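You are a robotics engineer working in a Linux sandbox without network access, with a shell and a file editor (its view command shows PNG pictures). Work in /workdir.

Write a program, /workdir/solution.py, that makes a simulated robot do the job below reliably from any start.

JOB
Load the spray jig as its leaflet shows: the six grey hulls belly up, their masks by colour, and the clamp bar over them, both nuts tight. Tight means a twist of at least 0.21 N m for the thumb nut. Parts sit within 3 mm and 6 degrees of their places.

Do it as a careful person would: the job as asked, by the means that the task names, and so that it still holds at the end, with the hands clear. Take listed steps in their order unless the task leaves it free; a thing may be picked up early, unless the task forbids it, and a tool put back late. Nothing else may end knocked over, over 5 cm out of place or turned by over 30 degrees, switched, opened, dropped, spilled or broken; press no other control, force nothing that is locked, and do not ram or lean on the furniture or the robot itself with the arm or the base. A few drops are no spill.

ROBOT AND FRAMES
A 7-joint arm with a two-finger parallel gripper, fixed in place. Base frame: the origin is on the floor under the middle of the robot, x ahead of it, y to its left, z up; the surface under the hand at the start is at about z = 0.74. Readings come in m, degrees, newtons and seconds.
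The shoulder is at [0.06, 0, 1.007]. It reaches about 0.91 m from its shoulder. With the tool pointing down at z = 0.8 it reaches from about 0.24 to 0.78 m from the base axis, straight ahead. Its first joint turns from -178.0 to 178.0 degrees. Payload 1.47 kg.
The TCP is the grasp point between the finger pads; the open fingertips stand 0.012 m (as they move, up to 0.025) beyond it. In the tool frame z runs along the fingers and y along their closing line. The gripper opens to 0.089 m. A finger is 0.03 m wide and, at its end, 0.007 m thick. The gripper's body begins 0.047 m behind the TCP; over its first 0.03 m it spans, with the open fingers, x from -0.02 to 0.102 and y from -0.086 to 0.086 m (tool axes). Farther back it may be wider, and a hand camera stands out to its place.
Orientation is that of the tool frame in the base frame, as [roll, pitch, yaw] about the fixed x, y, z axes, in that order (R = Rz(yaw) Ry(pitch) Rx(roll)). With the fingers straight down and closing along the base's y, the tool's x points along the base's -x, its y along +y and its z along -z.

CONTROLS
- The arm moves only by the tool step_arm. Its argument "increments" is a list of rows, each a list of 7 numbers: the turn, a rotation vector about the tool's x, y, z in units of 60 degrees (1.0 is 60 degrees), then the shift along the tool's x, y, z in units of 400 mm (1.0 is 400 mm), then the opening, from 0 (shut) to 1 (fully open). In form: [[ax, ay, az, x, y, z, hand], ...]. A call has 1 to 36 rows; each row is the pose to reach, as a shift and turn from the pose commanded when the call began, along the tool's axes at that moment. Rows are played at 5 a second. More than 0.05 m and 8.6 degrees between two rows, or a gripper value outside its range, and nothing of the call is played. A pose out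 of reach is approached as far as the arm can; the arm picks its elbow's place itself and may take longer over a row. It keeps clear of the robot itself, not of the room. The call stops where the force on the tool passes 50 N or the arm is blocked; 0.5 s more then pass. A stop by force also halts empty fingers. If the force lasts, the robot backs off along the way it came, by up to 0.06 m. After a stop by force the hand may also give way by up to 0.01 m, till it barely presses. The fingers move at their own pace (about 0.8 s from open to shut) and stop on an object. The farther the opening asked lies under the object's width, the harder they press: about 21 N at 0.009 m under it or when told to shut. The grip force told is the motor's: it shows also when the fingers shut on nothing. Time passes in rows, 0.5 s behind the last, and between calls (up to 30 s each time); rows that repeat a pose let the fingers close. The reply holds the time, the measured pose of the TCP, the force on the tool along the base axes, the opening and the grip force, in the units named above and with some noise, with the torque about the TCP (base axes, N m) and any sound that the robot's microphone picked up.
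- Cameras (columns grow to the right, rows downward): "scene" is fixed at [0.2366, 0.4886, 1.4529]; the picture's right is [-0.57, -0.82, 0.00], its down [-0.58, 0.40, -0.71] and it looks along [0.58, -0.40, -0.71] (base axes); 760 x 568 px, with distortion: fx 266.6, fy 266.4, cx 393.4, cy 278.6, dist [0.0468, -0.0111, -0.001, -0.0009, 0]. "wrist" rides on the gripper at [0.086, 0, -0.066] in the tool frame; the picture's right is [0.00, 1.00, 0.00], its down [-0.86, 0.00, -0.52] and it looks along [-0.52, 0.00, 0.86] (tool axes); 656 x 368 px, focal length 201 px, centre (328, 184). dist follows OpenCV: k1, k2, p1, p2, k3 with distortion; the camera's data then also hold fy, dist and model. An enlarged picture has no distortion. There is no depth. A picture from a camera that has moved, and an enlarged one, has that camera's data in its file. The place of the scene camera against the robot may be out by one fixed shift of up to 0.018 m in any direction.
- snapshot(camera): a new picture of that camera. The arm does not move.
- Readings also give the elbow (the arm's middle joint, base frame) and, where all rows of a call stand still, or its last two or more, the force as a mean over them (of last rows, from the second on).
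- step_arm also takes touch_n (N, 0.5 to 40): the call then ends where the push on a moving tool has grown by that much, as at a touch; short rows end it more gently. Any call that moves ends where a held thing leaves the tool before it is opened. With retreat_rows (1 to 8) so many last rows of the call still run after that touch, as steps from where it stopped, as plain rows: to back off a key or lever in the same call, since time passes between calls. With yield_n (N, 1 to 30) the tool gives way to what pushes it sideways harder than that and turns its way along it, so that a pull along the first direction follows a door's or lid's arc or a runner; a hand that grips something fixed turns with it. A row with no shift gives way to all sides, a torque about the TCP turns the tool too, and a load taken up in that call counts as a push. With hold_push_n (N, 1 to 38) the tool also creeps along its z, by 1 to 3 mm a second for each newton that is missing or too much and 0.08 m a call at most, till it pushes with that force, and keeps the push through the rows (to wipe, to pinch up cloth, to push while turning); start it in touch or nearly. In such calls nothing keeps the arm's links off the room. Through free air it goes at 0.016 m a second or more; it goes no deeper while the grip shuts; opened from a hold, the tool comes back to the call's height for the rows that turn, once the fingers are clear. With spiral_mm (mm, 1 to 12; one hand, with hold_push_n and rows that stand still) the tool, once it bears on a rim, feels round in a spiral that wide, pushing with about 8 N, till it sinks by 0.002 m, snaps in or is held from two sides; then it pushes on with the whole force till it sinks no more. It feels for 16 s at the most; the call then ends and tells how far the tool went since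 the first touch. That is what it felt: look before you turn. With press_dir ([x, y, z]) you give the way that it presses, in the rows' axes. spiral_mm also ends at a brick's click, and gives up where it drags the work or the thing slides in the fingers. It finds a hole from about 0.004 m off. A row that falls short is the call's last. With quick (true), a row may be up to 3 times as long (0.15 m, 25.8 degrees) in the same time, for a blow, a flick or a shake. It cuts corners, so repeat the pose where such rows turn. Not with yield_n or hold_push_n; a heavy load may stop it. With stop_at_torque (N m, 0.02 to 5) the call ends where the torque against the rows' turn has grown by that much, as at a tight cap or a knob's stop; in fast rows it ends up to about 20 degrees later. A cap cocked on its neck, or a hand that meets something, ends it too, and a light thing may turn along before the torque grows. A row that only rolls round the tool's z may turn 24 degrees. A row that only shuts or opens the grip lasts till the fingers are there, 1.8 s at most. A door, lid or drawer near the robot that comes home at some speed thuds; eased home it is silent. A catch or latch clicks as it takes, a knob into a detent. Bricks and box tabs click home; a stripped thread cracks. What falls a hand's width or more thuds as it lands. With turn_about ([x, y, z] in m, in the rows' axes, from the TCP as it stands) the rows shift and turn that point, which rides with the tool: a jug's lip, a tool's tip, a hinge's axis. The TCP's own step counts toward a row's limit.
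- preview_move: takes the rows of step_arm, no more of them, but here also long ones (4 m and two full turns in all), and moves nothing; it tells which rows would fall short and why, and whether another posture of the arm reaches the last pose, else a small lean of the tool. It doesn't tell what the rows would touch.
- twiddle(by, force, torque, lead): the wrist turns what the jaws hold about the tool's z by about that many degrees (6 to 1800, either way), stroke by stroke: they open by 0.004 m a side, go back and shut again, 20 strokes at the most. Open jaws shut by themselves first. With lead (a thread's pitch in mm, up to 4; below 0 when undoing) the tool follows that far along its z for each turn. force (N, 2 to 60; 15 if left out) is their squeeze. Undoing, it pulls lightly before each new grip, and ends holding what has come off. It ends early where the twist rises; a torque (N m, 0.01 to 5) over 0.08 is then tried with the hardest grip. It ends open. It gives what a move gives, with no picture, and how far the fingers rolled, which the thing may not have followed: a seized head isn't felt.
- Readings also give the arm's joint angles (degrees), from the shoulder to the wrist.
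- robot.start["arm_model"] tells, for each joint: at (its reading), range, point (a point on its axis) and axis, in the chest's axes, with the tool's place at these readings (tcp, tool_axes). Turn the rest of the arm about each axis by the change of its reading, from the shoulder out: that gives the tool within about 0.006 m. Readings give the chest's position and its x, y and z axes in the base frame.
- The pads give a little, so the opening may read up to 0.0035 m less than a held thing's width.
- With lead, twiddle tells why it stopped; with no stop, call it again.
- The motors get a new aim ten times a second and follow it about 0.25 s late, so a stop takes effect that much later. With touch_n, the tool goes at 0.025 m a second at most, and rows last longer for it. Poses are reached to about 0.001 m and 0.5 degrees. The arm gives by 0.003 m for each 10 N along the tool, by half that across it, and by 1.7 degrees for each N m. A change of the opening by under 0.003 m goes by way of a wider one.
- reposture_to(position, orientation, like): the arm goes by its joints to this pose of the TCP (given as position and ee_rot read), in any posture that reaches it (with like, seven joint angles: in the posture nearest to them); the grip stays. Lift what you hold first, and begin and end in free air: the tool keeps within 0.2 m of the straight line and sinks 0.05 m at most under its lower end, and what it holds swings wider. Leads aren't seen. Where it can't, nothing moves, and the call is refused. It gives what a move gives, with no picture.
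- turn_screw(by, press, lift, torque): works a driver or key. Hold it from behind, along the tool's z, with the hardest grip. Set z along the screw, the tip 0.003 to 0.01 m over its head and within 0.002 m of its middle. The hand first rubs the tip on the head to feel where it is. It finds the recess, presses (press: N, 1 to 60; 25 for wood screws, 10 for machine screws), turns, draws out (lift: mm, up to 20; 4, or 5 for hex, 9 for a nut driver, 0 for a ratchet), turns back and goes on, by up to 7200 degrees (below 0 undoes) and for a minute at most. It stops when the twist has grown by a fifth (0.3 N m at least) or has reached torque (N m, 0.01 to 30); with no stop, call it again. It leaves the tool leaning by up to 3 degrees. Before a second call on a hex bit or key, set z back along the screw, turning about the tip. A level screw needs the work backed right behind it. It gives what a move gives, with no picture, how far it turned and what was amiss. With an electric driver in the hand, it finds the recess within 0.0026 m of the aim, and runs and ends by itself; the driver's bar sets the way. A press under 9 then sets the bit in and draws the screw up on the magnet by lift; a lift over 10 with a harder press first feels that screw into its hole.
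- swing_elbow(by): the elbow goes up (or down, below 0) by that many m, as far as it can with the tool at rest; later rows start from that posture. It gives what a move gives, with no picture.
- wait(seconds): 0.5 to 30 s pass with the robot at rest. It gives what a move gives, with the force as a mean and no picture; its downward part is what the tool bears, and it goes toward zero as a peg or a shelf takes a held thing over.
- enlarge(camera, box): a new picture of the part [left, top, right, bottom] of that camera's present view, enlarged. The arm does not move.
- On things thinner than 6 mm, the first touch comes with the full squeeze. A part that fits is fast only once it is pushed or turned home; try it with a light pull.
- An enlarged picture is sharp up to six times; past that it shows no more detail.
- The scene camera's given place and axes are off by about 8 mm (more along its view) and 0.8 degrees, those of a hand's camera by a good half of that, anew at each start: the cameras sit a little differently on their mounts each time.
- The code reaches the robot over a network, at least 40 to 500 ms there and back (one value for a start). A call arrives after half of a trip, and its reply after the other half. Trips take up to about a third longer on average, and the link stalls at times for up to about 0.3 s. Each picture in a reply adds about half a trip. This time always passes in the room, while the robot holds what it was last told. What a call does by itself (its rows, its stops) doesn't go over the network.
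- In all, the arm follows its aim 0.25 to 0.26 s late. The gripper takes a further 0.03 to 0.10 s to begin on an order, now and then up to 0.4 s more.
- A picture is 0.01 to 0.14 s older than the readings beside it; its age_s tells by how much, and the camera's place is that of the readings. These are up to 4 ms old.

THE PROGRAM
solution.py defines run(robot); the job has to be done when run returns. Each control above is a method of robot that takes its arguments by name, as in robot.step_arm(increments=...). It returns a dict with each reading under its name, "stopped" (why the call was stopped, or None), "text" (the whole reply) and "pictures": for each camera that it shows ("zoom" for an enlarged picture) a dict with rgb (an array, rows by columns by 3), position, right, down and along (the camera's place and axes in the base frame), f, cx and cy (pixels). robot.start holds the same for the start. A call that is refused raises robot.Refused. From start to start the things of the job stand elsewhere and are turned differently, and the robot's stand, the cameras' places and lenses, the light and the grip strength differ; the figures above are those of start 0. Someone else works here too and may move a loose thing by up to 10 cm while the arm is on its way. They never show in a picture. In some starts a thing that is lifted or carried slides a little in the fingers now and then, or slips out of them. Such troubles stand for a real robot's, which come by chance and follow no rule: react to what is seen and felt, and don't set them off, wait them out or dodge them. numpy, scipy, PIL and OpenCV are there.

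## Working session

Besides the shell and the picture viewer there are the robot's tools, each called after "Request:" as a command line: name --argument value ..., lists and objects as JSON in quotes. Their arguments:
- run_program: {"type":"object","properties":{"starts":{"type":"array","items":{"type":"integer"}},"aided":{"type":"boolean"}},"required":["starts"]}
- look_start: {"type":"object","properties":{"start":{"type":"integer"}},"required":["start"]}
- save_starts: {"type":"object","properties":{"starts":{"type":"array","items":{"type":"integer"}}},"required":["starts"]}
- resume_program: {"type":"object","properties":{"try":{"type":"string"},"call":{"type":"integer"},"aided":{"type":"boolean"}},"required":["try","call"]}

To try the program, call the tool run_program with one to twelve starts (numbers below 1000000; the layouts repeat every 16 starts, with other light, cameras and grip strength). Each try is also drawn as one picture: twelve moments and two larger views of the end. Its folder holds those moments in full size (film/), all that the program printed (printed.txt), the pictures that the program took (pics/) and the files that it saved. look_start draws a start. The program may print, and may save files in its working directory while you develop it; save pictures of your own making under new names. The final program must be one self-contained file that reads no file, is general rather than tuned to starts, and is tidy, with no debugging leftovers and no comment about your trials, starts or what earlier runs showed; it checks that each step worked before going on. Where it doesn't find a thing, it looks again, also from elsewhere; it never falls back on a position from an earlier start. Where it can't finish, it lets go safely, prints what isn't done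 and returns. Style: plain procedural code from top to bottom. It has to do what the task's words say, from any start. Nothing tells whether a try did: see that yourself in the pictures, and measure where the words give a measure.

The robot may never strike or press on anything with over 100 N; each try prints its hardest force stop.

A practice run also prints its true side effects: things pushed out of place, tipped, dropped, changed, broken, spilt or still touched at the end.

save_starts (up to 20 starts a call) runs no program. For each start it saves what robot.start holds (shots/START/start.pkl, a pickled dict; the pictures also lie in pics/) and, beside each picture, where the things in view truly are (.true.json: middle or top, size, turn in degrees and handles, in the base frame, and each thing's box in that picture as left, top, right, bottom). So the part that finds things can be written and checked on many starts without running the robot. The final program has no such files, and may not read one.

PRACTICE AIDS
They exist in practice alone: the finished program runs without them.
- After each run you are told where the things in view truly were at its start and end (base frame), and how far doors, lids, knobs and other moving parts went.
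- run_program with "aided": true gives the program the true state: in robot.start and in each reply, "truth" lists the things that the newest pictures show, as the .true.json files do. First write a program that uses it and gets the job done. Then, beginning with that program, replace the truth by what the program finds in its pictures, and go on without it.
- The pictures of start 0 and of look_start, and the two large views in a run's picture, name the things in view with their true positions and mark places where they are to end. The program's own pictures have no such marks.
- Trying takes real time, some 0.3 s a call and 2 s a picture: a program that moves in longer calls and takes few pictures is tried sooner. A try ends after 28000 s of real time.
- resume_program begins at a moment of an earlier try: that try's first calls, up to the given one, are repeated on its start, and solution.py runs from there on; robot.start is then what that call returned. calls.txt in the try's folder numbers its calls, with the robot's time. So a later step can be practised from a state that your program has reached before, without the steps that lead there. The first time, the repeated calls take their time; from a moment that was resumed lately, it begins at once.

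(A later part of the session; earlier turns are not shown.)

View /workdir/v.png

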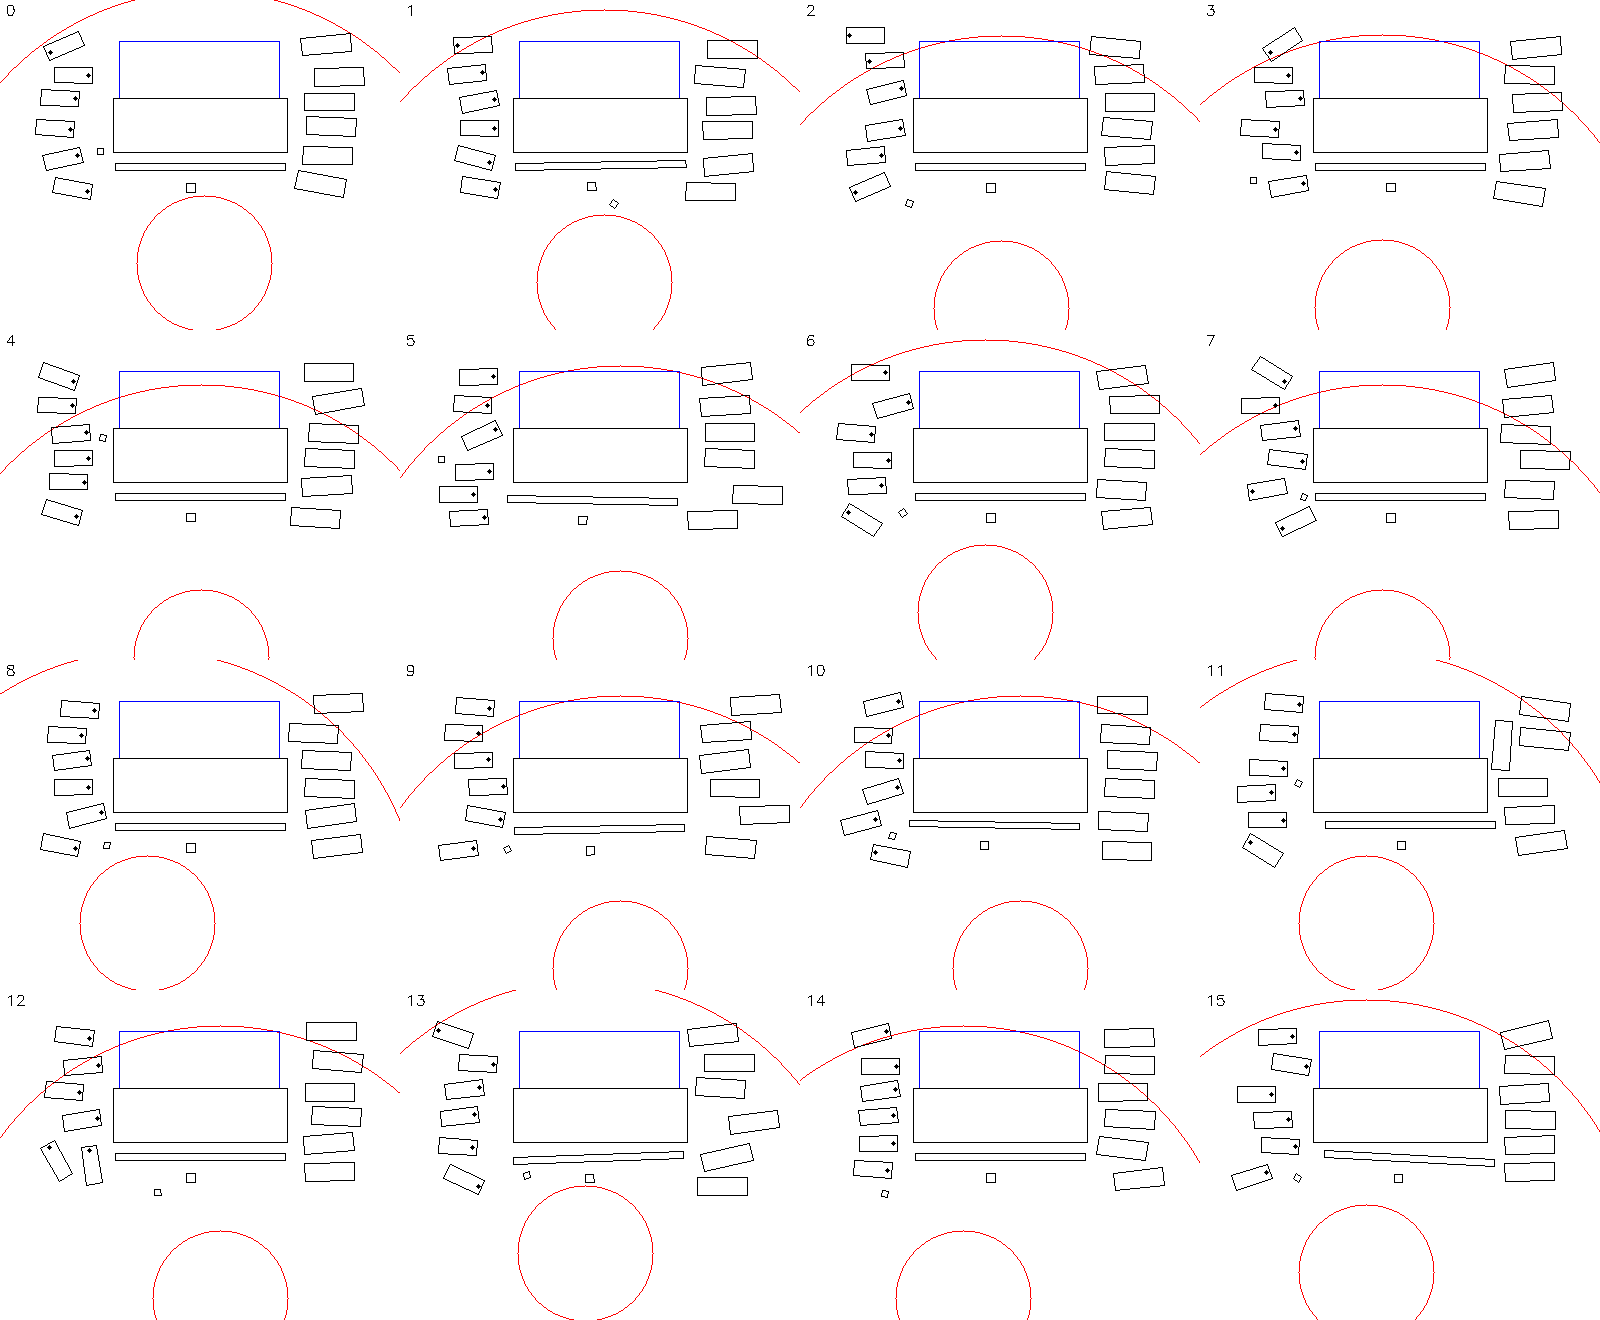

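```bash
cd /workdir; cat > dev/lib.py <<'E'
import numpy as np, cv2, pickle
from scipy.spatial.transform import Rotation as Rot
np.set_printoptions(precision=2, suppress=True, linewidth=200)
SHOULDER = np.array([0.06, 0.0, 1.007])
MOUNT_AT = np.array([0.0864, 0.0, -0.0657])
MOUNT_AXES = np.array([[0, 1, 0], [-0.85585, 0, -0.51718], [-0.51718, 0, 0.85585]]).T
S = dict(origin=np.zeros(3), heading=0.0, hand=1.0)

def wrap(a): return (a + 180) % 360 - 180
def turn(yaw): return Rot.from_euler('z', yaw, degrees=True).as_matrix()
def attitude(yaw, pitch=0.0): return Rot.from_euler('ZXY', [yaw, 180, pitch], degrees=True).as_matrix()
def to_jig(p): return turn(-S['heading']) @ (np.asarray(p, float) - S['origin'])
def bearing(p):
    d = p - to_jig(SHOULDER)
    return np.degrees(np.arctan2(d[1], d[0]))
def note(r):
    S['r'] = r
    S['p'] = to_jig(r['position'])
    S['R'] = turn(-S['heading']) @ Rot.from_euler('xyz', r['ee_rot'], degrees=True).as_matrix()
    S['F'] = turn(-S['heading']) @ r['ft_force']
    return r
def begin(robot, origin, heading):
    S['origin'] = np.array(origin, float); S['heading'] = heading
    note(robot.start); S['aim'] = S['p'], S['R']
def yaw_of(R): return np.degrees(np.arctan2(R[1, 1], R[0, 1])) + 90
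def tip(w): return 0.0123 + np.sqrt(0.055**2 - (w / 2 - 0.0088)**2) - 0.04204
def move(robot, p, R, width=None, step=0.045, still=0, **kw):
    p = np.array(p, float); p0, R0 = S['aim']
    if width is not None: S['hand'] = float(np.clip(width / 0.0887, 0, 1))
    guess = bearing(p0) - S['r']['joint angles'][6]
    y0 = guess + wrap(yaw_of(R0) - guess)
    y1 = y0 + wrap(yaw_of(R) - y0)
    off = y1 - (bearing(p0) + wrap(bearing(p) - bearing(p0)))
    if abs(off) > (200 if abs(y1 - y0) < 20 else 182): y1 -= 360 * np.sign(off)
    T0 = Rot.from_matrix(turn(-y0) @ R0); w = (T0.inv() * Rot.from_matrix(turn(-y1) @ R)).as_rotvec()
    dist = np.linalg.norm(p - p0)
    n = int(max(1, np.ceil(dist / step), np.ceil(np.hypot(np.degrees(np.linalg.norm(w)), y1 - y0) / 8)))
    poses = [(p0 + (p - p0) * k / n, turn(y0 + (y1 - y0) * k / n) @ (T0 * Rot.from_rotvec(w * k / n)).as_matrix()) for k in range(1, n + 1)]
    poses += poses[-1:] * still
    for i in range(0, len(poses), 36):
        p0, R0 = S['aim']
        rows = [[*map(float, Rot.from_matrix(R0.T @ Q).as_rotvec(degrees=True) / 60), *map(float, R0.T @ (q - p0) / 0.4), S['hand']] for q, Q in poses[i:i + 36]]
        r = note(robot.step_arm(increments=rows, **kw))
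        q, Q = poses[i:i + 36][-1]
        if r['stopped']:
            S['aim'] = S['p'], Rot.from_matrix([Q, S['R']]).mean([0 if np.abs(Q - S['R']).max() > 0.02 else 3, 1]).as_matrix()
            return False
        S['aim'] = q, Q
    S['err'] = (S['p'] - p) * 1000, Rot.from_matrix(S['R'] @ R.T).as_rotvec(degrees=True)
    if still and not kw:
        g = 0.8 if dist > 0.1 else 0.4
        S['aim'] = p + g * (S['p'] - p), Rot.from_matrix([R, S['R']]).mean([0.7, 0.3]).as_matrix()
    return True
def settle(robot, p, R, width=None):
    move(robot, p, R, width, still=2)
    for _ in range(3):
        if np.abs(S['err'][0][:2]).max() < 0.65 and np.abs(S['err'][1]).max() < 0.4: break
        move(robot, p, R, width, still=1)
def grip(robot, width):
    S['hand'] = float(np.clip(width / 0.0887, 0, 1))
    return note(robot.step_arm(increments=[[0, 0, 0, 0, 0, 0, S['hand']]] * 2))
def say(tag):
    r = S['r']
    line = '%-10s t%.0f p%s F%s T%s w%.1f f%.0f q7 %.0f e%s %s' % (tag, r['t'], S['p'] * 1000, S['F'], np.array(r['torque']), r['width'] * 1000, r['finger_force'], r['joint angles'][6], np.r_[S['err'][0], S['err'][1]] if 'err' in S else '', (r['stopped'] or '')[:60])
    extra = [k for k in r if 'sound' in k]
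    if extra: line += str([r[k] for k in extra])
    open('log.txt', 'a').write(line + '\n')
def zoom(robot, name, X, times):
    q = MOUNT_AXES.T @ (S['R'].T @ (np.array(X) - S['p']) - MOUNT_AT)
    w, h = 328 / times, 184 / times
    u = np.clip(328 + 201.3 * q[0] / q[2], w, 656 - w); v = np.clip(184 + 201.3 * q[1] / q[2], h, 368 - h)
    r = robot.snapshot(camera='wrist') if times == 1 else robot.enlarge(camera='wrist', box=[int(round(x)) for x in (u - w, v - h, u + w, v + h)])
    keep(name, r, 'wrist' if times == 1 else 'zoom')
    return r
def keep(name, r, cam):
    d = dict(r['pictures'][cam]); d['reading'] = {k: v for k, v in S['r'].items() if k != 'pictures'}; d['truth'] = r.get('truth')
    pickle.dump(d, open(name + '.pkl', 'wb')); cv2.imwrite(name + '.png', d['rgb'][:, :, ::-1])
def scene_zoom(robot, name, X, times=6):
    c = robot.start['pictures']['scene']
    d = turn(S['heading']) @ np.array(X) + S['origin'] - c['position']
    u, v = c['cx'] + c['f'] * (d @ c['right']) / (d @ c['along']), c['cy'] + c['f'] * (d @ c['down']) / (d @ c['along'])
    w, h = 380 / times, 284 / times
    u = np.clip(u, w, 760 - w); v = np.clip(v, h, 568 - h)
    keep(name, robot.enlarge(camera='scene', box=[int(round(x)) for x in (u - w, v - h, u + w, v + h)]), 'zoom')
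E
cat > dev/e1.py <<'E'

def J(x, y): return to_jig([x, y, 0])[:2]
def carry(robot, p, R, z=0.86):
    move(robot, [*S['aim'][0][:2], z], S['aim'][1])
    if S['p'][1] > 0: move(robot, [S['p'][0], -0.02, z], S['aim'][1])
    if p[1] > 0.01: move(robot, [p[0], -0.02, z], R)
    move(robot, [p[0], p[1], z], R)
def pick(robot, name, xy, yaw, ztip, w, wopen, times=2.5):
    R = attitude(yaw); z = ztip + tip(w)
    carry(robot, xy, R)
    settle(robot, [*xy, z + 0.04], R, wopen); say(name + ' hover')
    zoom(robot, name + '_hover', [*xy, ztip + 0.01], times)
    move(robot, [*xy, z], R, touch_n=4); say('down')
    grip(robot, 0); say('grip')
    move(robot, [*xy, z + 0.02], R, step=0.01, still=1); say('lift')
    zoom(robot, name + '_lift', S['p'] + [0, 0, -0.015] + R[:, 0] * (0.012 if times < 3 else 0), times)
def place(robot, name, xy, yaw, zabove, zend, w, wopen, times=2.5, push=5, let=True):
    R = attitude(yaw)
    carry(robot, xy, R)
    settle(robot, [*xy, zabove + tip(w)], R); say(name + ' above')
    zoom(robot, name + '_above', S['p'] + [0, 0, -0.015] + R[:, 0] * (0.012 if times < 3 else 0), times)
    zoom(robot, name + '_abovew', S['p'], 1)
    move(robot, [*xy, zend + tip(w) - 0.003], R, step=0.004, touch_n=push); say('down')
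    open('log.txt', 'a').write('   gap %.1f\n' % ((S['p'][2] - zend - tip(w)) * 1000))
    if not let: return
    grip(robot, wopen); say('open')
    move(robot, S['p'] + [0, 0, 0.04], R, still=1)
    zoom(robot, name + '_placed', [*xy, zend + 0.01], times)
def run(robot):
    begin(robot, [0.473, 0.01, 0], -90)
    move(robot, [-0.1, -0.12, 0.95], S['R'])
    hulls = [(0.31,0.326,-99),(0.387,0.341,-105),(0.466,0.328,-91),(0.535,0.329,-79),(0.607,0.361,-84),(0.685,0.346,92)]
    masks = [(0.299,-0.28,-91),(0.369,-0.327,-85),(0.46,-0.325,-89),(0.524,-0.334,-89),(0.602,-0.304,-94),(0.674,-0.337,-90)]
    N = [-0.16, -0.096, -0.032, 0.032, 0.096, 0.16]
    for i, (x, y, a) in enumerate(hulls):
        flip = a > 0
        pick(robot, 'hull%d' % i, J(x, y), a + 90 + (0 if flip else 180), 0.7445, 0.04, 0.054)
        place(robot, 'hull%d' % i, (N[i], 0), 90 if flip else -90, 0.7565 + 0.012, 0.7565, 0.04, 0.05)
    for i, k in zip((1, 2, 0, 5, 3, 4), range(6)):
        x, y, a = masks[k]
        across = k < 2
        pick(robot, 'mask%d' % k, J(x, y), a + 90 + (0 if across else 90), 0.753, 0.017, 0.032, 2)
        place(robot, 'mask%d' % k, (N[i], 0), -90 if across else 0 if i < 3 else 180, 0.775 + 0.016, 0.775, 0.017, 0.03, 2)
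    for i, (x, y, z) in enumerate([(0.266,-0.025,0.74),(0.339,-0.1433,0.746)]):
        pick(robot, 'sleeve%d' % i, J(x, y), 90, z + 0.022, 0.016, 0.034, 5)
        move(robot, S['p'] + [0, 0, 0.08], S['aim'][1])
        X = (-0.212, 0.212)[i]
        S['z'] = 0.88
        R = attitude((180, 0)[i])
        move(robot, [X, 0, 0.88], R)
        place(robot, 'sleeve%d' % i, (X, 0), (180, 0)[i], 0.815 + 0.022, 0.752 + 0.022, 0.016, 0.03, 4)
    a, b = J(0.3639, 0.2201), J(0.3702, -0.203)
    pick(robot, 'bar', (a + b) / 2, np.degrees(np.arctan2(*(b - a)[::-1])), 0.7505, 0.018, 0.032, 2)
    place(robot, 'bar', (0, 0), 0, 0.816 - 0.0035, 0.789 - 0.0035, 0.018, 0.028, 2)
    for i, (x, y) in enumerate([(0.3128,0.033),(0.3135,-0.0168)]):
        pick(robot, 'washer%d' % i, J(x, y), 90, 0.7525, 0.022, 0.034, 5)
        place(robot, 'washer%d' % i, ((-0.212, 0.212)[i], 0), (180, 0)[i], 0.816, 0.7965, 0.022, 0.03, 5)
    for i, (x, y, z) in enumerate([(0.275,0.095,0.74),(0.3163,-0.0723,0.746)]):
        pick(robot, 'nut%d' % i, J(x, y), 90, z + 0.003, 0.028, 0.042, 5)
        X = (-0.212, 0.212)[i]
        place(robot, 'nut%d' % i, (X, 0), 90, 0.818, 0.804, 0.028, 0.04, 5, let=False)
        for k in range(4):
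            r = note(robot.twiddle(by=1800, force=15, torque=0.3, lead=1.0)); say('twiddle')
            open('log.txt', 'a').write(r['text'][:900] + '\n' + str([k for k in r]) + '\n')
            zoom(robot, 'nut%d_t%d' % (i, k), [X, 0, 0.812], 5)
            scene_zoom(robot, 'nut%d_s%d' % (i, k), [X, 0, 0.812])
            if r['stopped']: break
        S['aim'] = S['p'], S['R']; S['hand'] = 0.45
        move(robot, S['p'] + [0, 0, 0.05], S['R'])
    move(robot, [0, -0.05, 1.0], attitude(90, 20))
    zoom(robot, 'end', [0, 0, 0.8], 1)
E
cat dev/lib.py dev/e1.py > solution.py
```

```text
(no output)
```

Request:
run_program --starts '[1]' --aided true

```text
start 1: the program ran to its end; ended at 1070 s after 432 calls; force stops 8, the hardest at 60 N; side effects: none; picture: runs/009_start1/film.png
truly, at the start (base frame, m): spray jig middle [0.473, 0.01, 0.775], turned -90.0 degrees; primed hull middle [0.31, 0.326, 0.749], turned -99.0 degrees; primed hull middle [0.387, 0.341, 0.749], turned -105.0 degrees; primed hull middle [0.466, 0.328, 0.749], turned -91.0 degrees; primed hull middle [0.535, 0.329, 0.749], turned -79.0 degrees; primed hull middle [0.607, 0.361, 0.749], turned -84.0 degrees; primed hull middle [0.685, 0.346, 0.749], turned 92.0 degrees; spray mask middle [0.46, -0.325, 0.754], turned 91.0 degrees; spray mask middle [0.299, -0.28, 0.754], turned -91.0 degrees; spray mask middle [0.369, -0.327, 0.754], turned -85.0 degrees; spray mask middle [0.602, -0.304, 0.754], turned -94.0 degrees; spray mask middle [0.674, -0.337, 0.754], turned -90.0 degrees; spray mask middle [0.524, -0.334, 0.754], turned -89.0 degrees; clamp bar middle [0.367, 0.009, 0.758], turned -89.0 degrees; spacer sleeve middle [0.266, -0.025, 0.758],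 turned -41.0 degrees; thick washer middle [0.313, 0.033, 0.755], turned 91.0 degrees
truly, at the end (base frame, m): spray jig middle [0.473, 0.01, 0.775], turned -90.0 degrees; primed hull middle [0.473, 0.17, 0.761], turned 0.0 degrees; primed hull middle [0.472, 0.106, 0.761], turned 0.0 degrees; primed hull middle [0.473, 0.042, 0.761], turned 0.0 degrees; primed hull middle [0.538, 0.397, 0.749], turned -76.0 degrees; primed hull middle [0.474, -0.086, 0.761], turned 0.0 degrees; primed hull middle [0.685, 0.346, 0.749], turned 92.0 degrees; spray mask middle [0.473, 0.17, 0.775], turned 0.0 degrees; spray mask middle [0.473, 0.106, 0.775], turned 180.0 degrees; spray mask middle [0.473, 0.042, 0.775], turned 180.0 degrees; spray mask middle [0.473, -0.022, 0.771], turned 0.0 degrees; spray mask middle [0.674, -0.337, 0.754], turned -90.0 degrees; spray mask middle [0.473, -0.143, 0.778], turned -2.0 degrees; clamp bar middle [0.473, 0.009, 0.801], turned -90.0 degrees; spacer sleeve middle [0.473, 0.222, 0.77], turned 49.0 degrees; spacer sleeve middle [0.473, -0.202, 0.77], turned 82.0 degrees
```

```bash
cd /workdir; cut -c1-190 runs/009_start1/log.txt | sed 's/  */ /g' | awk 'NR<=56' ; cat runs/009_start1/printed.txt | tail
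```

```text
hull0 hover t7 p[-316.4 -162.8 809.1] F[-0.5 -0.3 -0.4] T[ 0.01 -0.01 0.02] w54.3 f0 q7 -31 e[-0.4 0.2 0.49 0. -0. 0.1 ] 
down t10 p[-315.3 -163.1 767.4] F[ 0.7 -0. -0.1] T[ 0.01 0.01 -0.01] w54.3 f0 q7 -36 e[ 0.7 -0.1 -1.21 -0. 0. 0.2 ] 
grip t11 p[-315.3 -163.2 767.4] F[-0. -0.6 0.1] T[0.02 0. 0.01] w40.8 f20 q7 -36 e[ 0.7 -0.1 -1.21 -0. 0. 0.2 ] 
lift t13 p[-315.4 -163.6 788. ] F[-1.4 0.3 -0.4] T[-0.01 0.01 -0.03] w40.8 f21 q7 -34 e[ 0.6 -0.6 -0.61 -0. 0. 0.1 ] 
hull0 above t21 p[-159.9 -0.5 793.3] F[ 1.1 -0.2 0.6] T[ 0.01 -0.03 -0.04] w40.8 f20 q7 -169 e[ 0.1 -0.5 0.69 -0. -0.1 -0.2 ] 
down t23 p[-159.8 1. 783. ] F[0.4 0.9 0.3] T[0.03 0.02 0.01] w40.8 f20 q7 -170 e[ 0.1 -0.5 0.69 -0. -0.1 -0.2 ] stopped in row 4: the force on the tool changed by as much a
 gap 2.4
open t25 p[-159.7 1. 782.9] F[ 0.5 -0.4 -0.3] T[ 0.02 0.01 -0.03] w49.7 f0 q7 -170 e[ 0.1 -0.5 0.69 -0. -0.1 -0.2 ] 
hull1 hover t34 p[-330.7 -86.5 808.5] F[ 0.3 -0.2 0. ] T[0.02 0.01 0.02] w54.0 f0 q7 -39 e[ 0.3 -0.5 -0.11 -0.1 0.03 0.1 ] 
down t37 p[-330.5 -88.4 768.3] F[ 0.2 -1.2 0.4] T[ 0.02 0.02 -0.01] w54.0 f0 q7 -42 e[ 0.5 -2.4 -0.31 -0.1 0.03 0.1 ] 
grip t38 p[-330.4 -88.4 768.6] F[-0.7 0.3 -0.3] T[0.01 0. 0.02] w40.8 f20 q7 -42 e[ 0.5 -2.4 -0.31 -0.1 0.03 0.1 ] 
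lift t40 p[-330.1 -86.7 789.3] F[ 0.5 -0.3 -0.4] T[ 0.01 -0.03 0.02] w40.8 f21 q7 -41 e[ 0.9 -0.7 0.69 -0.1 0.03 0.1 ] 
hull1 above t49 p[-95.7 0.5 792.3] F[ 0.7 -0.4 0.7] T[-0.04 0. 0. ] w40.8 f21 q7 -174 e[ 0.3 0.5 -0.31 0. 0.1 -0.2 ] 
down t51 p[-96.5 0. 780.7] F[-0.2 0.1 0.9] T[ 0. -0.01 0.01] w40.8 f21 q7 -175 e[ 0.3 0.5 -0.31 0. 0.1 -0.2 ] stopped in row 4: the force on the tool changed by as much
 gap 0.1
open t52 p[-96.5 -0.1 780.7] F[0. 0.2 0.3] T[ 0.02 -0.01 0.02] w50.1 f0 q7 -175 e[ 0.3 0.5 -0.31 0. 0.1 -0.2 ] 
hull2 hover t62 p[-317.6 -7.1 809.2] F[ 0.2 0.8 -0.5] T[-0.03 0.03 0.03] w53.8 f0 q7 -61 e[ 0.4 -0.1 0.59 -0. -0.2 0.1 ] 
down t64 p[-317.8 -8.6 768.3] F[ 1. -0.1 0.5] T[0. 0. 0.] w53.8 f0 q7 -63 e[ 0.2 -1.6 -0.31 0.2 0.2 0.1 ] 
grip t66 p[-317.7 -8.3 769.3] F[-0.2 0.2 1.1] T[0.02 0.01 0. ] w41.0 f21 q7 -63 e[ 0.2 -1.6 -0.31 0.2 0.2 0.1 ] 
lift t67 p[-318.4 -8.1 789. ] F[ 0.6 0.1 -1. ] T[ 0. -0.01 0.04] w41.0 f21 q7 -62 e[-0.4 -1.1 0.39 0.2 0.2 -0. ] 
hull2 above t73 p[-32.3 0.5 792.6] F[ 0.6 -0.1 -0.1] T[-0.01 -0.03 0. ] w41.0 f20 q7 -176 e[-0.3 0.5 -0.01 -0. 0.2 0.1 ] 
down t76 p[-32.2 0.5 781.2] F[-0.4 0.6 0.9] T[ 0. -0.01 -0.04] w41.0 f20 q7 -176 e[-0.3 0.5 -0.01 -0. 0.2 0.1 ] stopped in row 4: the force on the tool changed by as much
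 gap 0.6
open t77 p[-32.2 0.4 781.2] F[-0.8 1. -0.9] T[-0.02 0. 0.01] w50.0 f0 q7 -176 e[-0.3 0.5 -0.01 -0. 0.2 0.1 ] 
hull3 hover t87 p[-318.8 62.4 808.5] F[-0.5 0.5 0.2] T[ 0.01 -0.01 0.02] w54.3 f0 q7 -63 e[ 0.2 0.4 -0.11 0.12 -0.08 -0.1 ] 
down t90 p[-318.7 63.1 769. ] F[ 0.5 0.3 -0.4] T[0. 0.03 0.03] w54.3 f0 q7 -62 e[ 0.3 1.1 0.39 0.12 -0.08 -0.1 ] 
grip t91 p[-319.4 62.4 769.2] F[ 0.3 0.3 -0.5] T[ 0. -0.02 0.01] w0.0 f17 q7 -62 e[ 0.3 1.1 0.39 0.12 -0.08 -0.1 ] 
lift t93 p[-318.9 62.7 789.1] F[-0.6 0.5 0.4] T[-0.02 0.04 0. ] w0.0 f17 q7 -62 e[ 0.1 0.7 0.49 0.12 -0.08 -0.1 ] 
hull3 above t107 p[ 32.4 -0.5 793.5] F[-0.6 -0.2 -0.2] T[ 0.02 0.01 -0.04] w0.0 f17 q7 141 e[ 0.4 -0.5 0.89 -0.1 -0. 0.2 ] 
down t109 p[ 31.9 1.5 777.4] F[-0.4 0.8 -0.9] T[0. 0.01 0.02] w0.0 f16 q7 139 e[-0.1 1.5 -0.21 -0.1 -0. 0.1 ] 
 gap -3.2
open t111 p[ 31.2 1.7 777.4] F[0. 0.1 0.2] T[ 0.01 0.02 -0.01] w50.3 f0 q7 140 e[-0.1 1.5 -0.21 -0.1 -0. 0.1 ] 
hull4 hover t127 p[-351. 134.3 808.3] F[-0.7 0. 0.1] T[-0.06 -0.03 -0.02] w54.0 f0 q7 -76 e[ 0. 0.3 -0.31 -0.22 0.18 0. ] 
down t130 p[-351.2 134.2 769.1] F[-0.3 1. 0.3] T[ 0. 0.01 -0.01] w54.6 f0 q7 -77 e[-0.2 0.2 0.49 -0.22 0.18 0. ] 
grip t131 p[-351.6 134. 769.2] F[ 0.3 -1.1 0. ] T[0.02 0.01 0.04] w41.0 f20 q7 -77 e[-0.2 0.2 0.49 -0.22 0.18 0. ] 
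lift t133 p[-352.4 134.8 788.1] F[0.4 0.9 0.2] T[-0.01 0. 0.03] w41.0 f21 q7 -77 e[-1.4 0.8 -0.51 -0.22 0.18 0. ] 
hull4 above t147 p[ 96.6 -0.2 793. ] F[-0.1 -0.1 -0.2] T[0. 0. 0.] w41.0 f21 q7 135 e[ 0.6 -0.2 0.39 -0. -0.2 -0.1 ] 
down t150 p[ 95.9 0.2 781.5] F[-0.6 0.1 0.8] T[0. 0.02 0. ] w41.0 f21 q7 134 e[ 0.6 -0.2 0.39 -0. -0.2 -0.1 ] stopped in row 4: the force on the tool changed by as much a
 gap 0.9
open t151 p[ 95.9 0.2 781.5] F[0.2 0.1 1.1] T[ 0.04 -0.04 0.01] w49.9 f0 q7 134 e[ 0.6 -0.2 0.39 -0. -0.2 -0.1 ] 
hull5 hover t164 p[-343.3 209.6 857.5] F[ 1.3 -3.5 0. ] T[ 0.06 -0.36 -0.03] w49.0 f0 q7 -70 e[ 0.4 0.5 1.4 -0.3 -0.11 0.1 ] stopped in row 3: the force on the tool passed its limi
down t166 p[-341.8 207.7 857.4] F[ 1.8 -9.5 1.3] T[ 0.05 -0.63 -0.12] w52.6 f0 q7 -70 e[ 0.4 0.5 1.4 -0.3 -0.11 0.1 ] stopped in row 1: the force on the tool changed by as mu
grip t167 p[-340.7 209. 858.8] F[-0.4 0. -0.1] T[-0.04 -0.01 -0.02] w0.2 f17 q7 -70 e[ 0.4 0.5 1.4 -0.3 -0.11 0.1 ] 
lift t170 p[-334.7 210.7 789.4] F[0.2 0.3 0.3] T[-0.02 0.04 -0.02] w0.2 f17 q7 -72 e[ 1.3 -1.3 0.79 -1.51 0.14 0.6 ] 
hull5 above t182 p[160. 0.1 793.9] F[-0.6 0.5 0.1] T[0.03 0.02 0.03] w0.2 f17 q7 -36 e[ 0. 0.1 1.29 -0.2 -0.1 0.2 ] 
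down t184 p[160.4 -0.9 777.4] F[-0.1 -1. -0.2] T[ 0. 0.02 -0.01] w0.2 f18 q7 -38 e[ 0.4 -0.9 -0.21 -0.2 -0.1 0.2 ] 
 gap -3.2
open t186 p[158.9 -0.2 777.7] F[-3.4 0.8 1.4] T[-0.18 0.01 0.04] w49.1 f0 q7 -38 e[ 0.4 -0.9 -0.21 -0.2 -0.1 0.2 ] 
mask0 hover t195 p[ 289.7 -174.3 818.6] F[-0.3 0.3 -0.6] T[ 0.01 0.04 -0.01] w31.7 f0 q7 50 e[-0.3 -0.3 0.34 -0.3 -0.09 -0.1 ] 
down t198 p[ 289.9 -173. 779.1] F[ 0.1 0.1 -0.4] T[0. 0.03 0.04] w31.7 f0 q7 32 e[-0.1 1. 0.84 0. 0.1 -0. ] 
grip t199 p[ 289.8 -173. 779.2] F[0.6 0.4 0.1] T[0.06 0.03 0. ] w16.2 f20 q7 32 e[-0.1 1. 0.84 0. 0.1 -0. ] 
lift t201 p[ 289.9 -172.3 799.6] F[ 0.1 0.2 -1.3] T[-0.01 -0.01 0.02] w16.2 f21 q7 42 e[-0.1 1.7 1.34 0. 0.1 -0. ] 
mask0 above t213 p[-96. -0.6 817.4] F[ 0.2 -0.5 0.1] T[ 0. -0.01 -0.03] w16.2 f21 q7 -129 e[ 0. -0.6 1.14 0.2 0.1 -0.2 ] 
down t216 p[-96.7 0.5 802.4] F[ 2.9 -2.4 3.1] T[-0.08 -0.04 0.02] w16.2 f21 q7 -128 e[ 0. -0.6 1.14 0.2 0.1 -0.2 ] stopped in row 5: the force on the tool changed by as muc
 gap 2.1
open t217 p[-96.6 0.5 802.4] F[-0.1 -0.5 -0.6] T[0.02 0. 0. ] w30.4 f0 q7 -128 e[ 0. -0.6 1.14 0.2 0.1 -0.2 ] 
```

View /workdir/runs/009_start1/film.png

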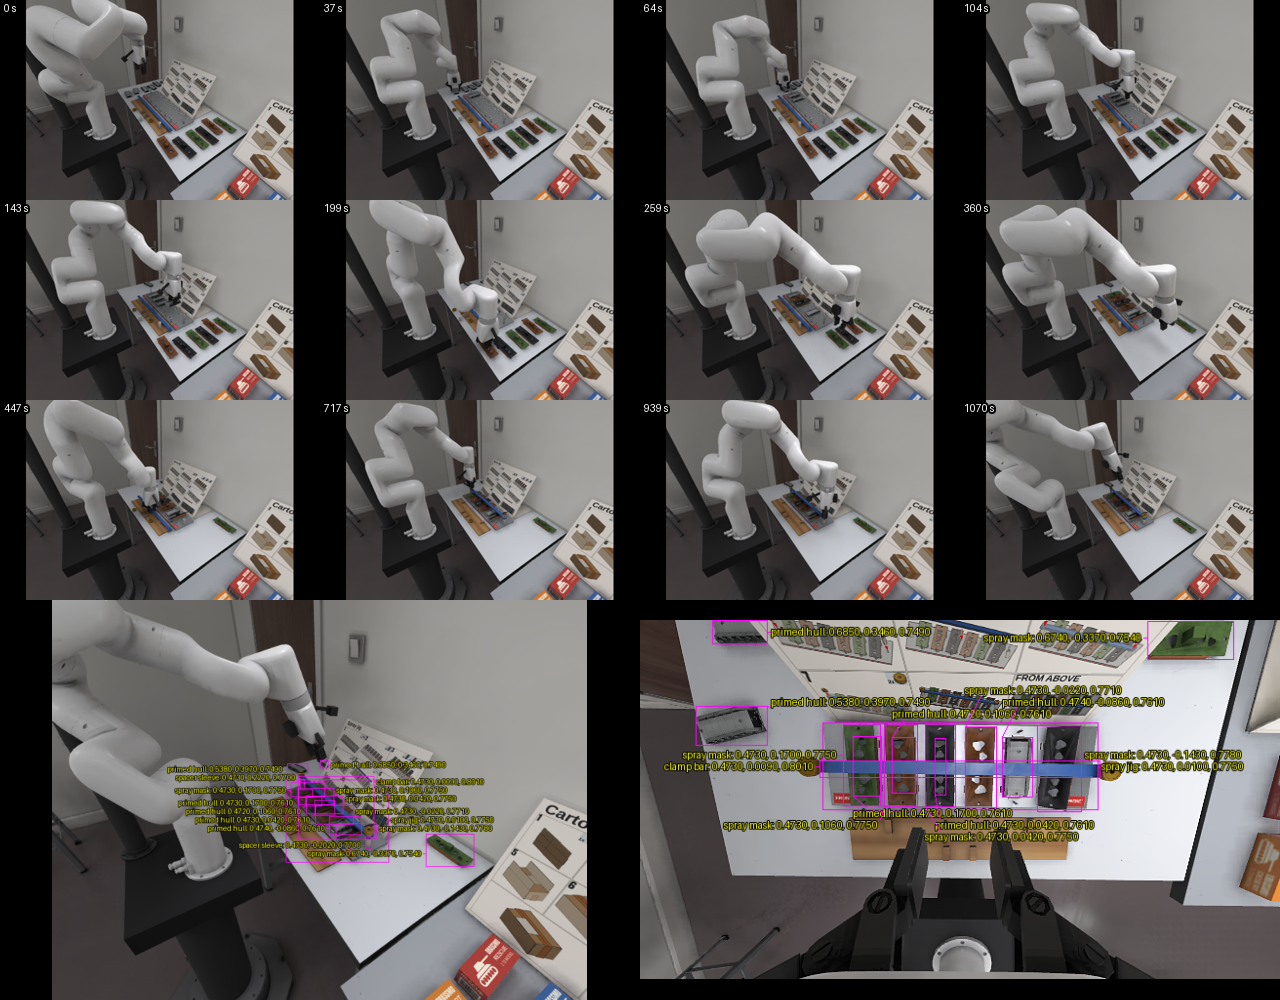

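```bash
cd /workdir/runs/009_start1; cut -c1-200 log.txt | sed 's/  */ /g;s/stopped in row//;s/the force on the tool//' | awk 'NR>56' | grep -v "^\['" | grep -v -E "^(lift|open)" | cut -c1-330 | head -150
```

```text
mask1 hover t231 p[ 337. -104.1 818.4] F[ 0.7 1.3 -0.1] T[ 0.01 -0.01 -0.02] w31.9 f0 q7 17 e[ 0. -0.1 0.14 0.08 0.21 0.2 ] 
down t233 p[ 337.4 -104.1 777.3] F[-1.9 -0.1 0.6] T[ 0.02 -0.03 0.02] w31.9 f0 q7 12 e[ 0.4 -0.1 -0.96 -0.18 -0.22 0.1 ] 
grip t235 p[ 337.2 -104.1 777.3] F[ 0.1 -0.7 0.1] T[-0.01 -0.01 -0.01] w16.0 f20 q7 12 e[ 0.4 -0.1 -0.96 -0.18 -0.22 0.1 ] 
mask1 above t246 p[-31.5 0.2 817. ] F[ 0.2 -0.2 -0.1] T[ 0.01 -0.02 0.01] w16.0 f21 q7 -141 e[ 0.5 0.2 0.74 -0.1 -0.1 -0.3 ] 
down t249 p[-32.5 0.1 797.9] F[ 1.4 -1.1 0.1] T[-0.01 0.04 0.07] w16.0 f20 q7 -139 e[ 0.5 0.2 0.74 -0.1 -0.1 -0.3 ]  5:  changed by as much a
 gap -2.4
mask2 hover t263 p[334.9 -12.4 818.9] F[-0.2 -0.8 1. ] T[-0.05 0. 0.02] w32.3 f0 q7 -21 e[-0.1 0.6 0.64 0.1 -0.2 -0. ] 
down t266 p[335.6 -12.8 778.3] F[ 0.6 0.6 -1.1] T[ 0. -0.03 0.04] w32.3 f0 q7 -18 e[ 0.6 0.2 0.04 -0.01 0.3 -0. ] 
grip t267 p[335.7 -12.8 778.5] F[-0.8 -0.1 0.2] T[ 0. 0.01 -0.01] w17.9 f21 q7 -18 e[ 0.6 0.2 0.04 -0.01 0.3 -0. ] 
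mask2 above t277 p[-159.8 -0.2 816.4] F[-0.3 0.6 -1.4] T[ 0.04 0.02 -0.02] w17.9 f20 q7 90 e[ 0.2 -0.2 0.14 0. -0.1 0.1 ] 
down t280 p[-159.2 0.2 799. ] F[-0.7 -0.5 0.2] T[ 0. -0.01 -0.01] w17.9 f21 q7 88 e[ 0.2 -0.2 0.14 0. -0.1 0.1 ]  5:  changed by as much a
 gap -1.3
mask3 hover t291 p[343.9 50.5 819.1] F[-1.2 -0.6 0.4] T[ 0.02 0.02 -0.02] w32.6 f0 q7 -21 e[-0.1 -0.5 0.84 -0. 0. -0. ] 
down t294 p[345.5 49.5 777.6] F[0.3 0.4 0.7] T[ 0.02 -0.01 0.03] w32.6 f0 q7 -20 e[ 1.5 -1.5 -0.66 -0. 0. -0. ] 
grip t295 p[345.5 49.3 777.5] F[-1.3 -0.4 0.3] T[0. 0.02 0.01] w17.8 f21 q7 -20 e[ 1.5 -1.5 -0.66 -0. 0. -0. ] 
mask3 above t307 p[159.3 -0.1 816.1] F[ 0.2 0.7 -0.7] T[-0.03 0. 0. ] w17.8 f21 q7 -94 e[-0.7 -0.1 -0.16 0. -0.1 0.1 ] 
down t310 p[158.7 -0. 805. ] F[-1.4 0.5 -0.7] T[-0.02 -0.02 -0.01] w17.8 f21 q7 -92 e[-0.7 -0.1 -0.16 0. -0.1 0.1 ]  5:  changed by as much a
 gap 4.7
mask4 hover t320 p[313.9 129.5 818.4] F[-0.6 0.3 -0.5] T[ 0.01 -0.01 -0.02] w32.3 f0 q7 -9 e[-0.1 0.5 0.14 -0.09 0.21 -0.1 ] 
down t322 p[312.7 129.7 777.6] F[0.3 0.2 0.1] T[-0.02 0.01 -0.03] w32.3 f0 q7 -8 e[-1.3 0.7 -0.66 -0.09 0.21 -0.1 ] 
grip t324 p[312.8 129.6 777.3] F[ 0.2 -0.4 0.3] T[-0.03 -0.01 -0.01] w17.9 f21 q7 -8 e[-1.3 0.7 -0.66 -0.09 0.21 -0.1 ] 
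mask4 above t336 p[ 32.6 0.1 816.2] F[ 0.9 -0.6 -1.1] T[-0.04 0. 0. ] w17.9 f21 q7 -81 e[ 0.6 0.1 -0.06 -0.2 -0.2 -0.1 ] 
down t339 p[ 32.3 -0.3 796.3] F[ 0. 0.6 -1.1] T[0.01 0.01 0. ] w17.9 f21 q7 -76 e[ 0.3 -0.3 -0.96 -0.2 -0.1 -0.1 ] 
 gap -4.0
mask5 hover t352 p[352.9 180.6 847.5] F[ 0.3 -0.3 -0.1] T[ 0.03 -0.09 0.01] w31.5 f0 q7 -16 e[-0.3 0.9 0.6 0. 0.1 0. ]  2:  passed its limit at 
down t353 p[352.6 180.4 847.1] F[-0.8 -4.5 1.4] T[-0.06 -0.5 -0.02] w31.5 f0 q7 -16 e[-0.3 0.9 0.6 0. 0.1 0. ]  1:  changed by as much a
grip t354 p[352.8 180.1 847.3] F[-1.7 -5.8 1.1] T[-0.16 -0.68 0.07] w0.0 f17 q7 -16 e[-0.3 0.9 0.6 0. 0.1 0. ] 
mask5 above t368 p[ 96.9 -1.1 820. ] F[-0.3 0.7 -0.2] T[-0.02 0.02 -0.01] w0.0 f0 q7 -83 e[ 0.9 -1.1 3.74 -0.6 -0.2 0.2 ] 
down t371 p[ 97.7 -0.6 798. ] F[ 0.1 -0.4 -0.8] T[ 0.04 0.01 -0.02] w0.0 f0 q7 -79 e[ 1.7 -0.6 0.74 -0.7 -0.1 0.1 ] 
 gap -2.3
sleeve0 hover t380 p[ 34.8 -207.1 829. ] F[-1. -0.2 -0.4] T[ 0.01 -0.02 0.03] w34.0 f0 q7 12 e[-0.2 -0.1 1.75 -0.2 -0.1 0. ] 
down t383 p[ 34.8 -207.4 786.3] F[ 0.1 -0.2 -0.1] T[-0.01 -0.01 0.01] w34.0 f0 q7 13 e[-0.2 -0.4 -0.95 -0.3 -0.1 -0.1 ] 
grip t384 p[ 34.8 -207.4 786.4] F[-0.5 0.3 -0.5] T[ 0. -0.03 0.01] w16.0 f21 q7 13 e[-0.2 -0.4 -0.95 -0.3 -0.1 -0.1 ] 
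sleeve0 above t397 p[-212.1 0.3 862.2] F[-0.5 -0.1 0.2] T[-0.02 0.01 0.02] w16.0 f21 q7 -67 e[-0.1 0.3 -0.05 -0.1 0.3 0. ] 
down t402 p[-211.1 -0.6 798.3] F[0.4 0.2 1.5] T[0. 0.01 0.01] w16.0 f20 q7 -72 e[-0.1 0.3 -0.05 -0.1 0.3 0. ]  17:  changed by as much 
 gap -1.0
sleeve1 hover t412 p[ 153.1 -134.1 833.8] F[-0.1 0.2 1.4] T[ 0.01 -0.02 0. ] w34.1 f0 q7 -7 e[-0.2 -0.1 0.55 -0. 0.2 0.2 ] 
down t415 p[ 153. -134. 793.2] F[-0.7 0.1 -0.2] T[-0.03 -0.01 0. ] w34.1 f0 q7 -11 e[-0.3 0. -0.05 -0.1 0.2 0.2 ] 
grip t416 p[ 153.2 -134.2 794.5] F[ 0.1 -0.3 0.2] T[0.01 0.01 0. ] w16.0 f20 q7 -10 e[-0.3 0. -0.05 -0.1 0.2 0.2 ] 
sleeve1 above t430 p[211.2 -0.1 861.9] F[ 0.3 0.7 -0.1] T[-0.02 0. -0.01] w16.0 f21 q7 59 e[-0.8 -0.1 -0.35 0. 0. -0. ] 
down t435 p[211.7 -0.4 800.5] F[-1. 0.3 -0.4] T[ 0.04 0. -0.01] w16.0 f21 q7 51 e[-0.8 -0.1 -0.35 0. 0. -0. ]  17:  changed by as much 
 gap 1.2
bar hover t444 p[ 1.9 -105.5 816.1] F[-0.1 0.3 -0.1] T[ 0.01 0.02 -0.01] w31.8 f0 q7 100 e[ 0.45 0.45 0.34 0. -0.1 -0.05] 
down t447 p[ 0.2 -107.3 775.6] F[-0.3 0.9 -0.1] T[-0.01 0.01 -0.01] w31.8 f0 q7 97 e[-1.25 -1.35 -0.16 -0.1 -0.1 -0.05] 
grip t448 p[ 0.1 -107.4 775.8] F[ 0.4 -0.4 1. ] T[0.29 0.04 0.03] w17.9 f21 q7 97 e[-1.25 -1.35 -0.16 -0.1 -0.1 -0.05] 
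bar above t454 p[ 0.3 -0.5 839.6] F[ 0.3 0.4 -1.4] T[-0.01 -0.02 0. ] w17.9 f21 q7 90 e[ 0.3 -0.5 1.84 0. -0. 0.2 ] 
down t456 p[ -0. -0.1 818.8] F[-0.8 0.4 -0.5] T[-0.17 -0.02 -0.05] w17.9 f21 q7 89 e[ 0.3 -0.5 1.84 0. -0. 0.2 ]  7:  changed by as much a
 gap 8.0
washer0 hover t466 p[ -23.2 -160.4 817.3] F[0.2 0.2 0.3] T[-0.01 0.02 0.04] w34.5 f0 q7 25 e[-0.2 -0.2 -0.42 0.1 0. 0.1 ] 
down t468 p[ -21.6 -160.8 778.3] F[-0.5 -0.6 -1.6] T[ 0.01 0.02 -0.01] w34.5 f0 q7 24 e[ 1.4 -0.6 0.58 0. 0. 0. ] 
grip t470 p[ -21.6 -160.8 778.4] F[ 0. 0.5 -0.6] T[-0.03 -0.02 0.03] w22.1 f21 q7 24 e[ 1.4 -0.6 0.58 0. 0. 0. ] 
washer0 above t479 p[-211.8 0.1 840.8] F[-0.5 0. -0.3] T[ 0. -0.01 -0.02] w22.1 f21 q7 -70 e[ 0.2 0.1 -0.42 -0.1 0.1 -0.2 ] 
down t482 p[-210.9 -0.5 830.3] F[-0.3 -0.3 0.8] T[-0.02 0.04 0.05] w22.1 f20 q7 -72 e[ 0.2 0.1 -0.42 -0.1 0.1 -0.2 ]  5:  changed by as much a
 gap 8.6
washer1 hover t492 p[ 27.1 -159.3 817.8] F[-0.4 0.4 0.7] T[-0.01 -0.03 0.02] w34.1 f0 q7 18 e[0.3 0.2 0.08 0. 0. 0. ] 
down t495 p[ 27.2 -159.6 778.6] F[ 0.7 -0.1 -0.1] T[ 0.02 -0.01 -0.01] w34.1 f0 q7 18 e[ 0.4 -0.1 0.88 -0. -0.1 -0. ] 
grip t496 p[ 27.2 -159.6 778.7] F[ 0.1 0.4 -0.3] T[-0.01 -0.02 -0.02] w22.0 f21 q7 18 e[ 0.4 -0.1 0.88 -0. -0.1 -0. ] 
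washer1 above t506 p[211.5 0.6 841. ] F[ 0.4 -0.6 -0.2] T[-0.03 0.02 0.02] w22.0 f21 q7 53 e[-0.5 0.6 -0.22 -0.2 0.1 0.2 ] 
down t508 p[211.3 0.1 830.9] F[0.3 0.6 0.9] T[0.01 0.01 0.02] w22.0 f21 q7 52 e[-0.5 0.6 -0.22 -0.2 0.1 0.2 ]  5:  changed by as much a
 gap 9.2
nut0 hover t517 p[ -85.2 -198.4 807.5] F[-0.9 0.7 -0.3] T[ 0. 0.04 -0.02] w42.0 f0 q7 41 e[-0.2 -0.4 -0.51 0.1 -0. 0. ] 
down t520 p[ -85.5 -199.5 767.8] F[ 0.9 -0.9 0.9] T[ 0. 0. -0.02] w42.0 f0 q7 41 e[-0.5 -1.5 -0.21 0.1 0. 0.1 ] 
grip t522 p[ -85.4 -199.4 768. ] F[-0.7 0.1 0.5] T[0. 0.03 0.02] w28.0 f21 q7 41 e[-0.5 -1.5 -0.21 0.1 0. 0.1 ] 
nut0 above t529 p[-211.8 -0.5 842.7] F[ 0.2 -0.8 -1.3] T[-0.02 -0.01 -0.05] w28.0 f21 q7 22 e[ 0.2 -0.5 -0.31 0.1 0. 0.1 ] 
down t531 p[-211.8 0.3 836.8] F[-0.4 0.2 0.6] T[ 0.02 0.02 -0.03] w28.0 f21 q7 22 e[ 0.2 -0.5 -0.31 0.1 0. 0.1 ]  4:  changed by as much a
 gap 7.8
twiddle t594 p[-212.6 -0.3 837. ] F[ 0.9 -0. -0.5] T[ 0.02 0.01 -0.01] w42.1 f0 q7 175 e[ 0.2 -0.5 -0.31 0.1 0. 0.1 ] 
t: 593.9
position: [0.4727, 0.2226, 0.837]
ee_rot: [180.0, 0.0, -170.6]
ft_force: [0.0, -0.9, -0.5]
mean force: [0.14, 0.01, -0.11]
torque: [0.02, 0.01, -0.01]
width: 0.0421
finger_force: 0.1
joint angles: [92.8, 26.2, -67.2, 125.5, 32.8, 48.7, 175.4]
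elbow: [0.1003, 0.1483, 1.2616]
chest position: [-0.0001, -0.0, 1.0071]
chest axes: [[1.0, 0.0, 0.0], [0.0, 1.0, 0.0], [0.0, 0.0, 1.0]]
stops so far: 8, the hardest at 60 N
fingers rolled: 1070.0
strokes: 7
twiddle t655 p[-212.6 0.1 836.7] F[ 0.1 -0.1 0.1] T[ 0.01 -0.01 0.01] w42.1 f0 q7 175 e[ 0.2 -0.5 -0.31 0.1 0. 0.1 ] 
t: 655.3
position: [0.4731, 0.2226, 0.8367]
ee_rot: [179.5, 0.1, -170.8]
ft_force: [-0.1, -0.1, 0.1]
mean force: [0.18, 0.06, -0.05]
torque: [0.01, -0.01, 0.01]
width: 0.0421
finger_force: 0.0
joint angles: [92.4, 25.9, -67.0, 125.7, 33.1, 48.4, 175.2]
elbow: [0.0988, 0.1477, 1.2635]
chest position: [-0.0001, -0.0, 1.0071]
chest axes: [[1.0, 0.0, 0.0], [0.0, 1.0, 0.0], [0.0, 0.0, 1.0]]
stops so far: 8, the hardest at 60 N
fingers rolled: 900.0
strokes: 6
twiddle t717 p[-212.5 -0.5 838.1] F[1. 0.3 0.9] T[-0.01 0.02 -0.02] w42.1 f0 q7 175 e[ 0.2 -0.5 -0.31 0.1 0. 0.1 ] 
t: 717.3
position: [0.4725, 0.2225, 0.8381]
ee_rot: [179.1, 0.5, -171.4]
ft_force: [0.3, -1.0, 0.9]
mean force: [0.01, 0.02, -0.17]
torque: [-0.01, 0.02, -0.02]
width: 0.0421
finger_force: 0.1
joint angles: [93.4, 25.6, -68.0, 126.2, 33.7, 48.0, 175.3]
elbow: [0.1031, 0.1462, 1.2637]
chest position: [-0.0001, -0.0, 1.0071]
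chest axes: [[1.0, 0.0, 0.0], [0.0, 1.0, 0.0], [0.0, 0.0, 1.0]]
stops so far: 8, the hardest at 60 N
fingers rolled: 900.0
strokes: 6
twiddle t778 p[-211.3 0.1 841.9] F[-0.3 -0.6 -0.2] T[-0.05 0.02 -0.01] w42.1 f0 q7 175 e[ 0.2 -0.5 -0.31 0.1 0. 0.1 ] 
t: 778.5
position: [0.4731, 0.2213, 0.8419]
ee_rot: [178.4, 0.7, -172.7]
ft_force: [-0.6, 0.3, -0.2]
mean force: [-0.23, -0.2, 0.42]
torque: [-0.05, 0.02, -0.01]
width: 0.0421
finger_force: 0.2
joint angles: [95.0, 26.1, -70.2, 126.4, 35.3, 48.7, 175.1]
elbow: [0.0968, 0.15, 1.2626]
chest position: [-0.0001, -0.0, 1.0071]
chest axes: [[1.0, 0.0, 0.0], [0.0, 1.0, 0.0], [0.0, 0.0, 1.0]]
stops so far: 8, the hardest at 60 N
fingers rolled: 900.0
strokes: 6
nut1 hover t800 p[ 82.2 -156.3 814.8] F[ 1.1 -0.4 0.2] T[0.01 0.01 0.01] w42.5 f0 q7 -5 e[-0.1 0.4 0.79 0.2 0. 0. ] 
down t802 p[ 81.3 -156.4 773.5] F[-0.2 0.2 -0.1] T[-0.03 -0.02 0.01] w42.5 f0 q7 -6 e[-1. 0.3 -0.51 0.1 -0. 0. ] 
grip t804 p[ 81.2 -156.9 773.9] F[ 0.8 -0.4 0. ] T[-0.01 0.02 -0.02] w28.2 f20 q7 -6 e[-1. 0.3 -0.51 0.1 -0. 0. ] 
nut1 above t813 p[211.4 -0.4 842.5] F[-0.3 1.4 -0.3] T[0.02 0.01 0.02] w28.2 f21 q7 -32 e[-0.6 -0.4 -0.51 0.1 0. 0.1 ] 
down t815 p[212.8 -0.5 837.2] F[ 0.3 -1. 0.8] T[0.02 0.05 0.01] w28.2 f21 q7 -32 e[-0.6 -0.4 -0.51 0.1 0. 0.1 ]  4:  changed by as much a
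 gap 8.2
twiddle t878 p[212.4 -1.6 838.6] F[0.7 0.4 0.5] T[ 0.02 0.01 -0.02] w42.0 f0 q7 176 e[-0.6 -0.4 -0.51 0.1 0. 0.1 ] 
t: 878.3
position: [0.4714, -0.2024, 0.8386]
ee_rot: [-179.7, -0.2, 139.0]
ft_force: [0.4, -0.7, 0.5]
mean force: [-0.05, 0.18, 0.07]
torque: [0.02, 0.01, -0.02]
width: 0.042
finger_force: 0.0
joint angles: [37.5, 20.8, -65.4, 128.1, 26.2, 46.3, 175.8]
elbow: [0.1884, 0.0397, 1.2723]
chest position: [-0.0001, -0.0, 1.0071]
chest axes: [[1.0, 0.0, 0.0], [0.0, 1.0, 0.0], [0.0, 0.0, 1.0]]
stops so far: 8, the hardest at 60 N
```

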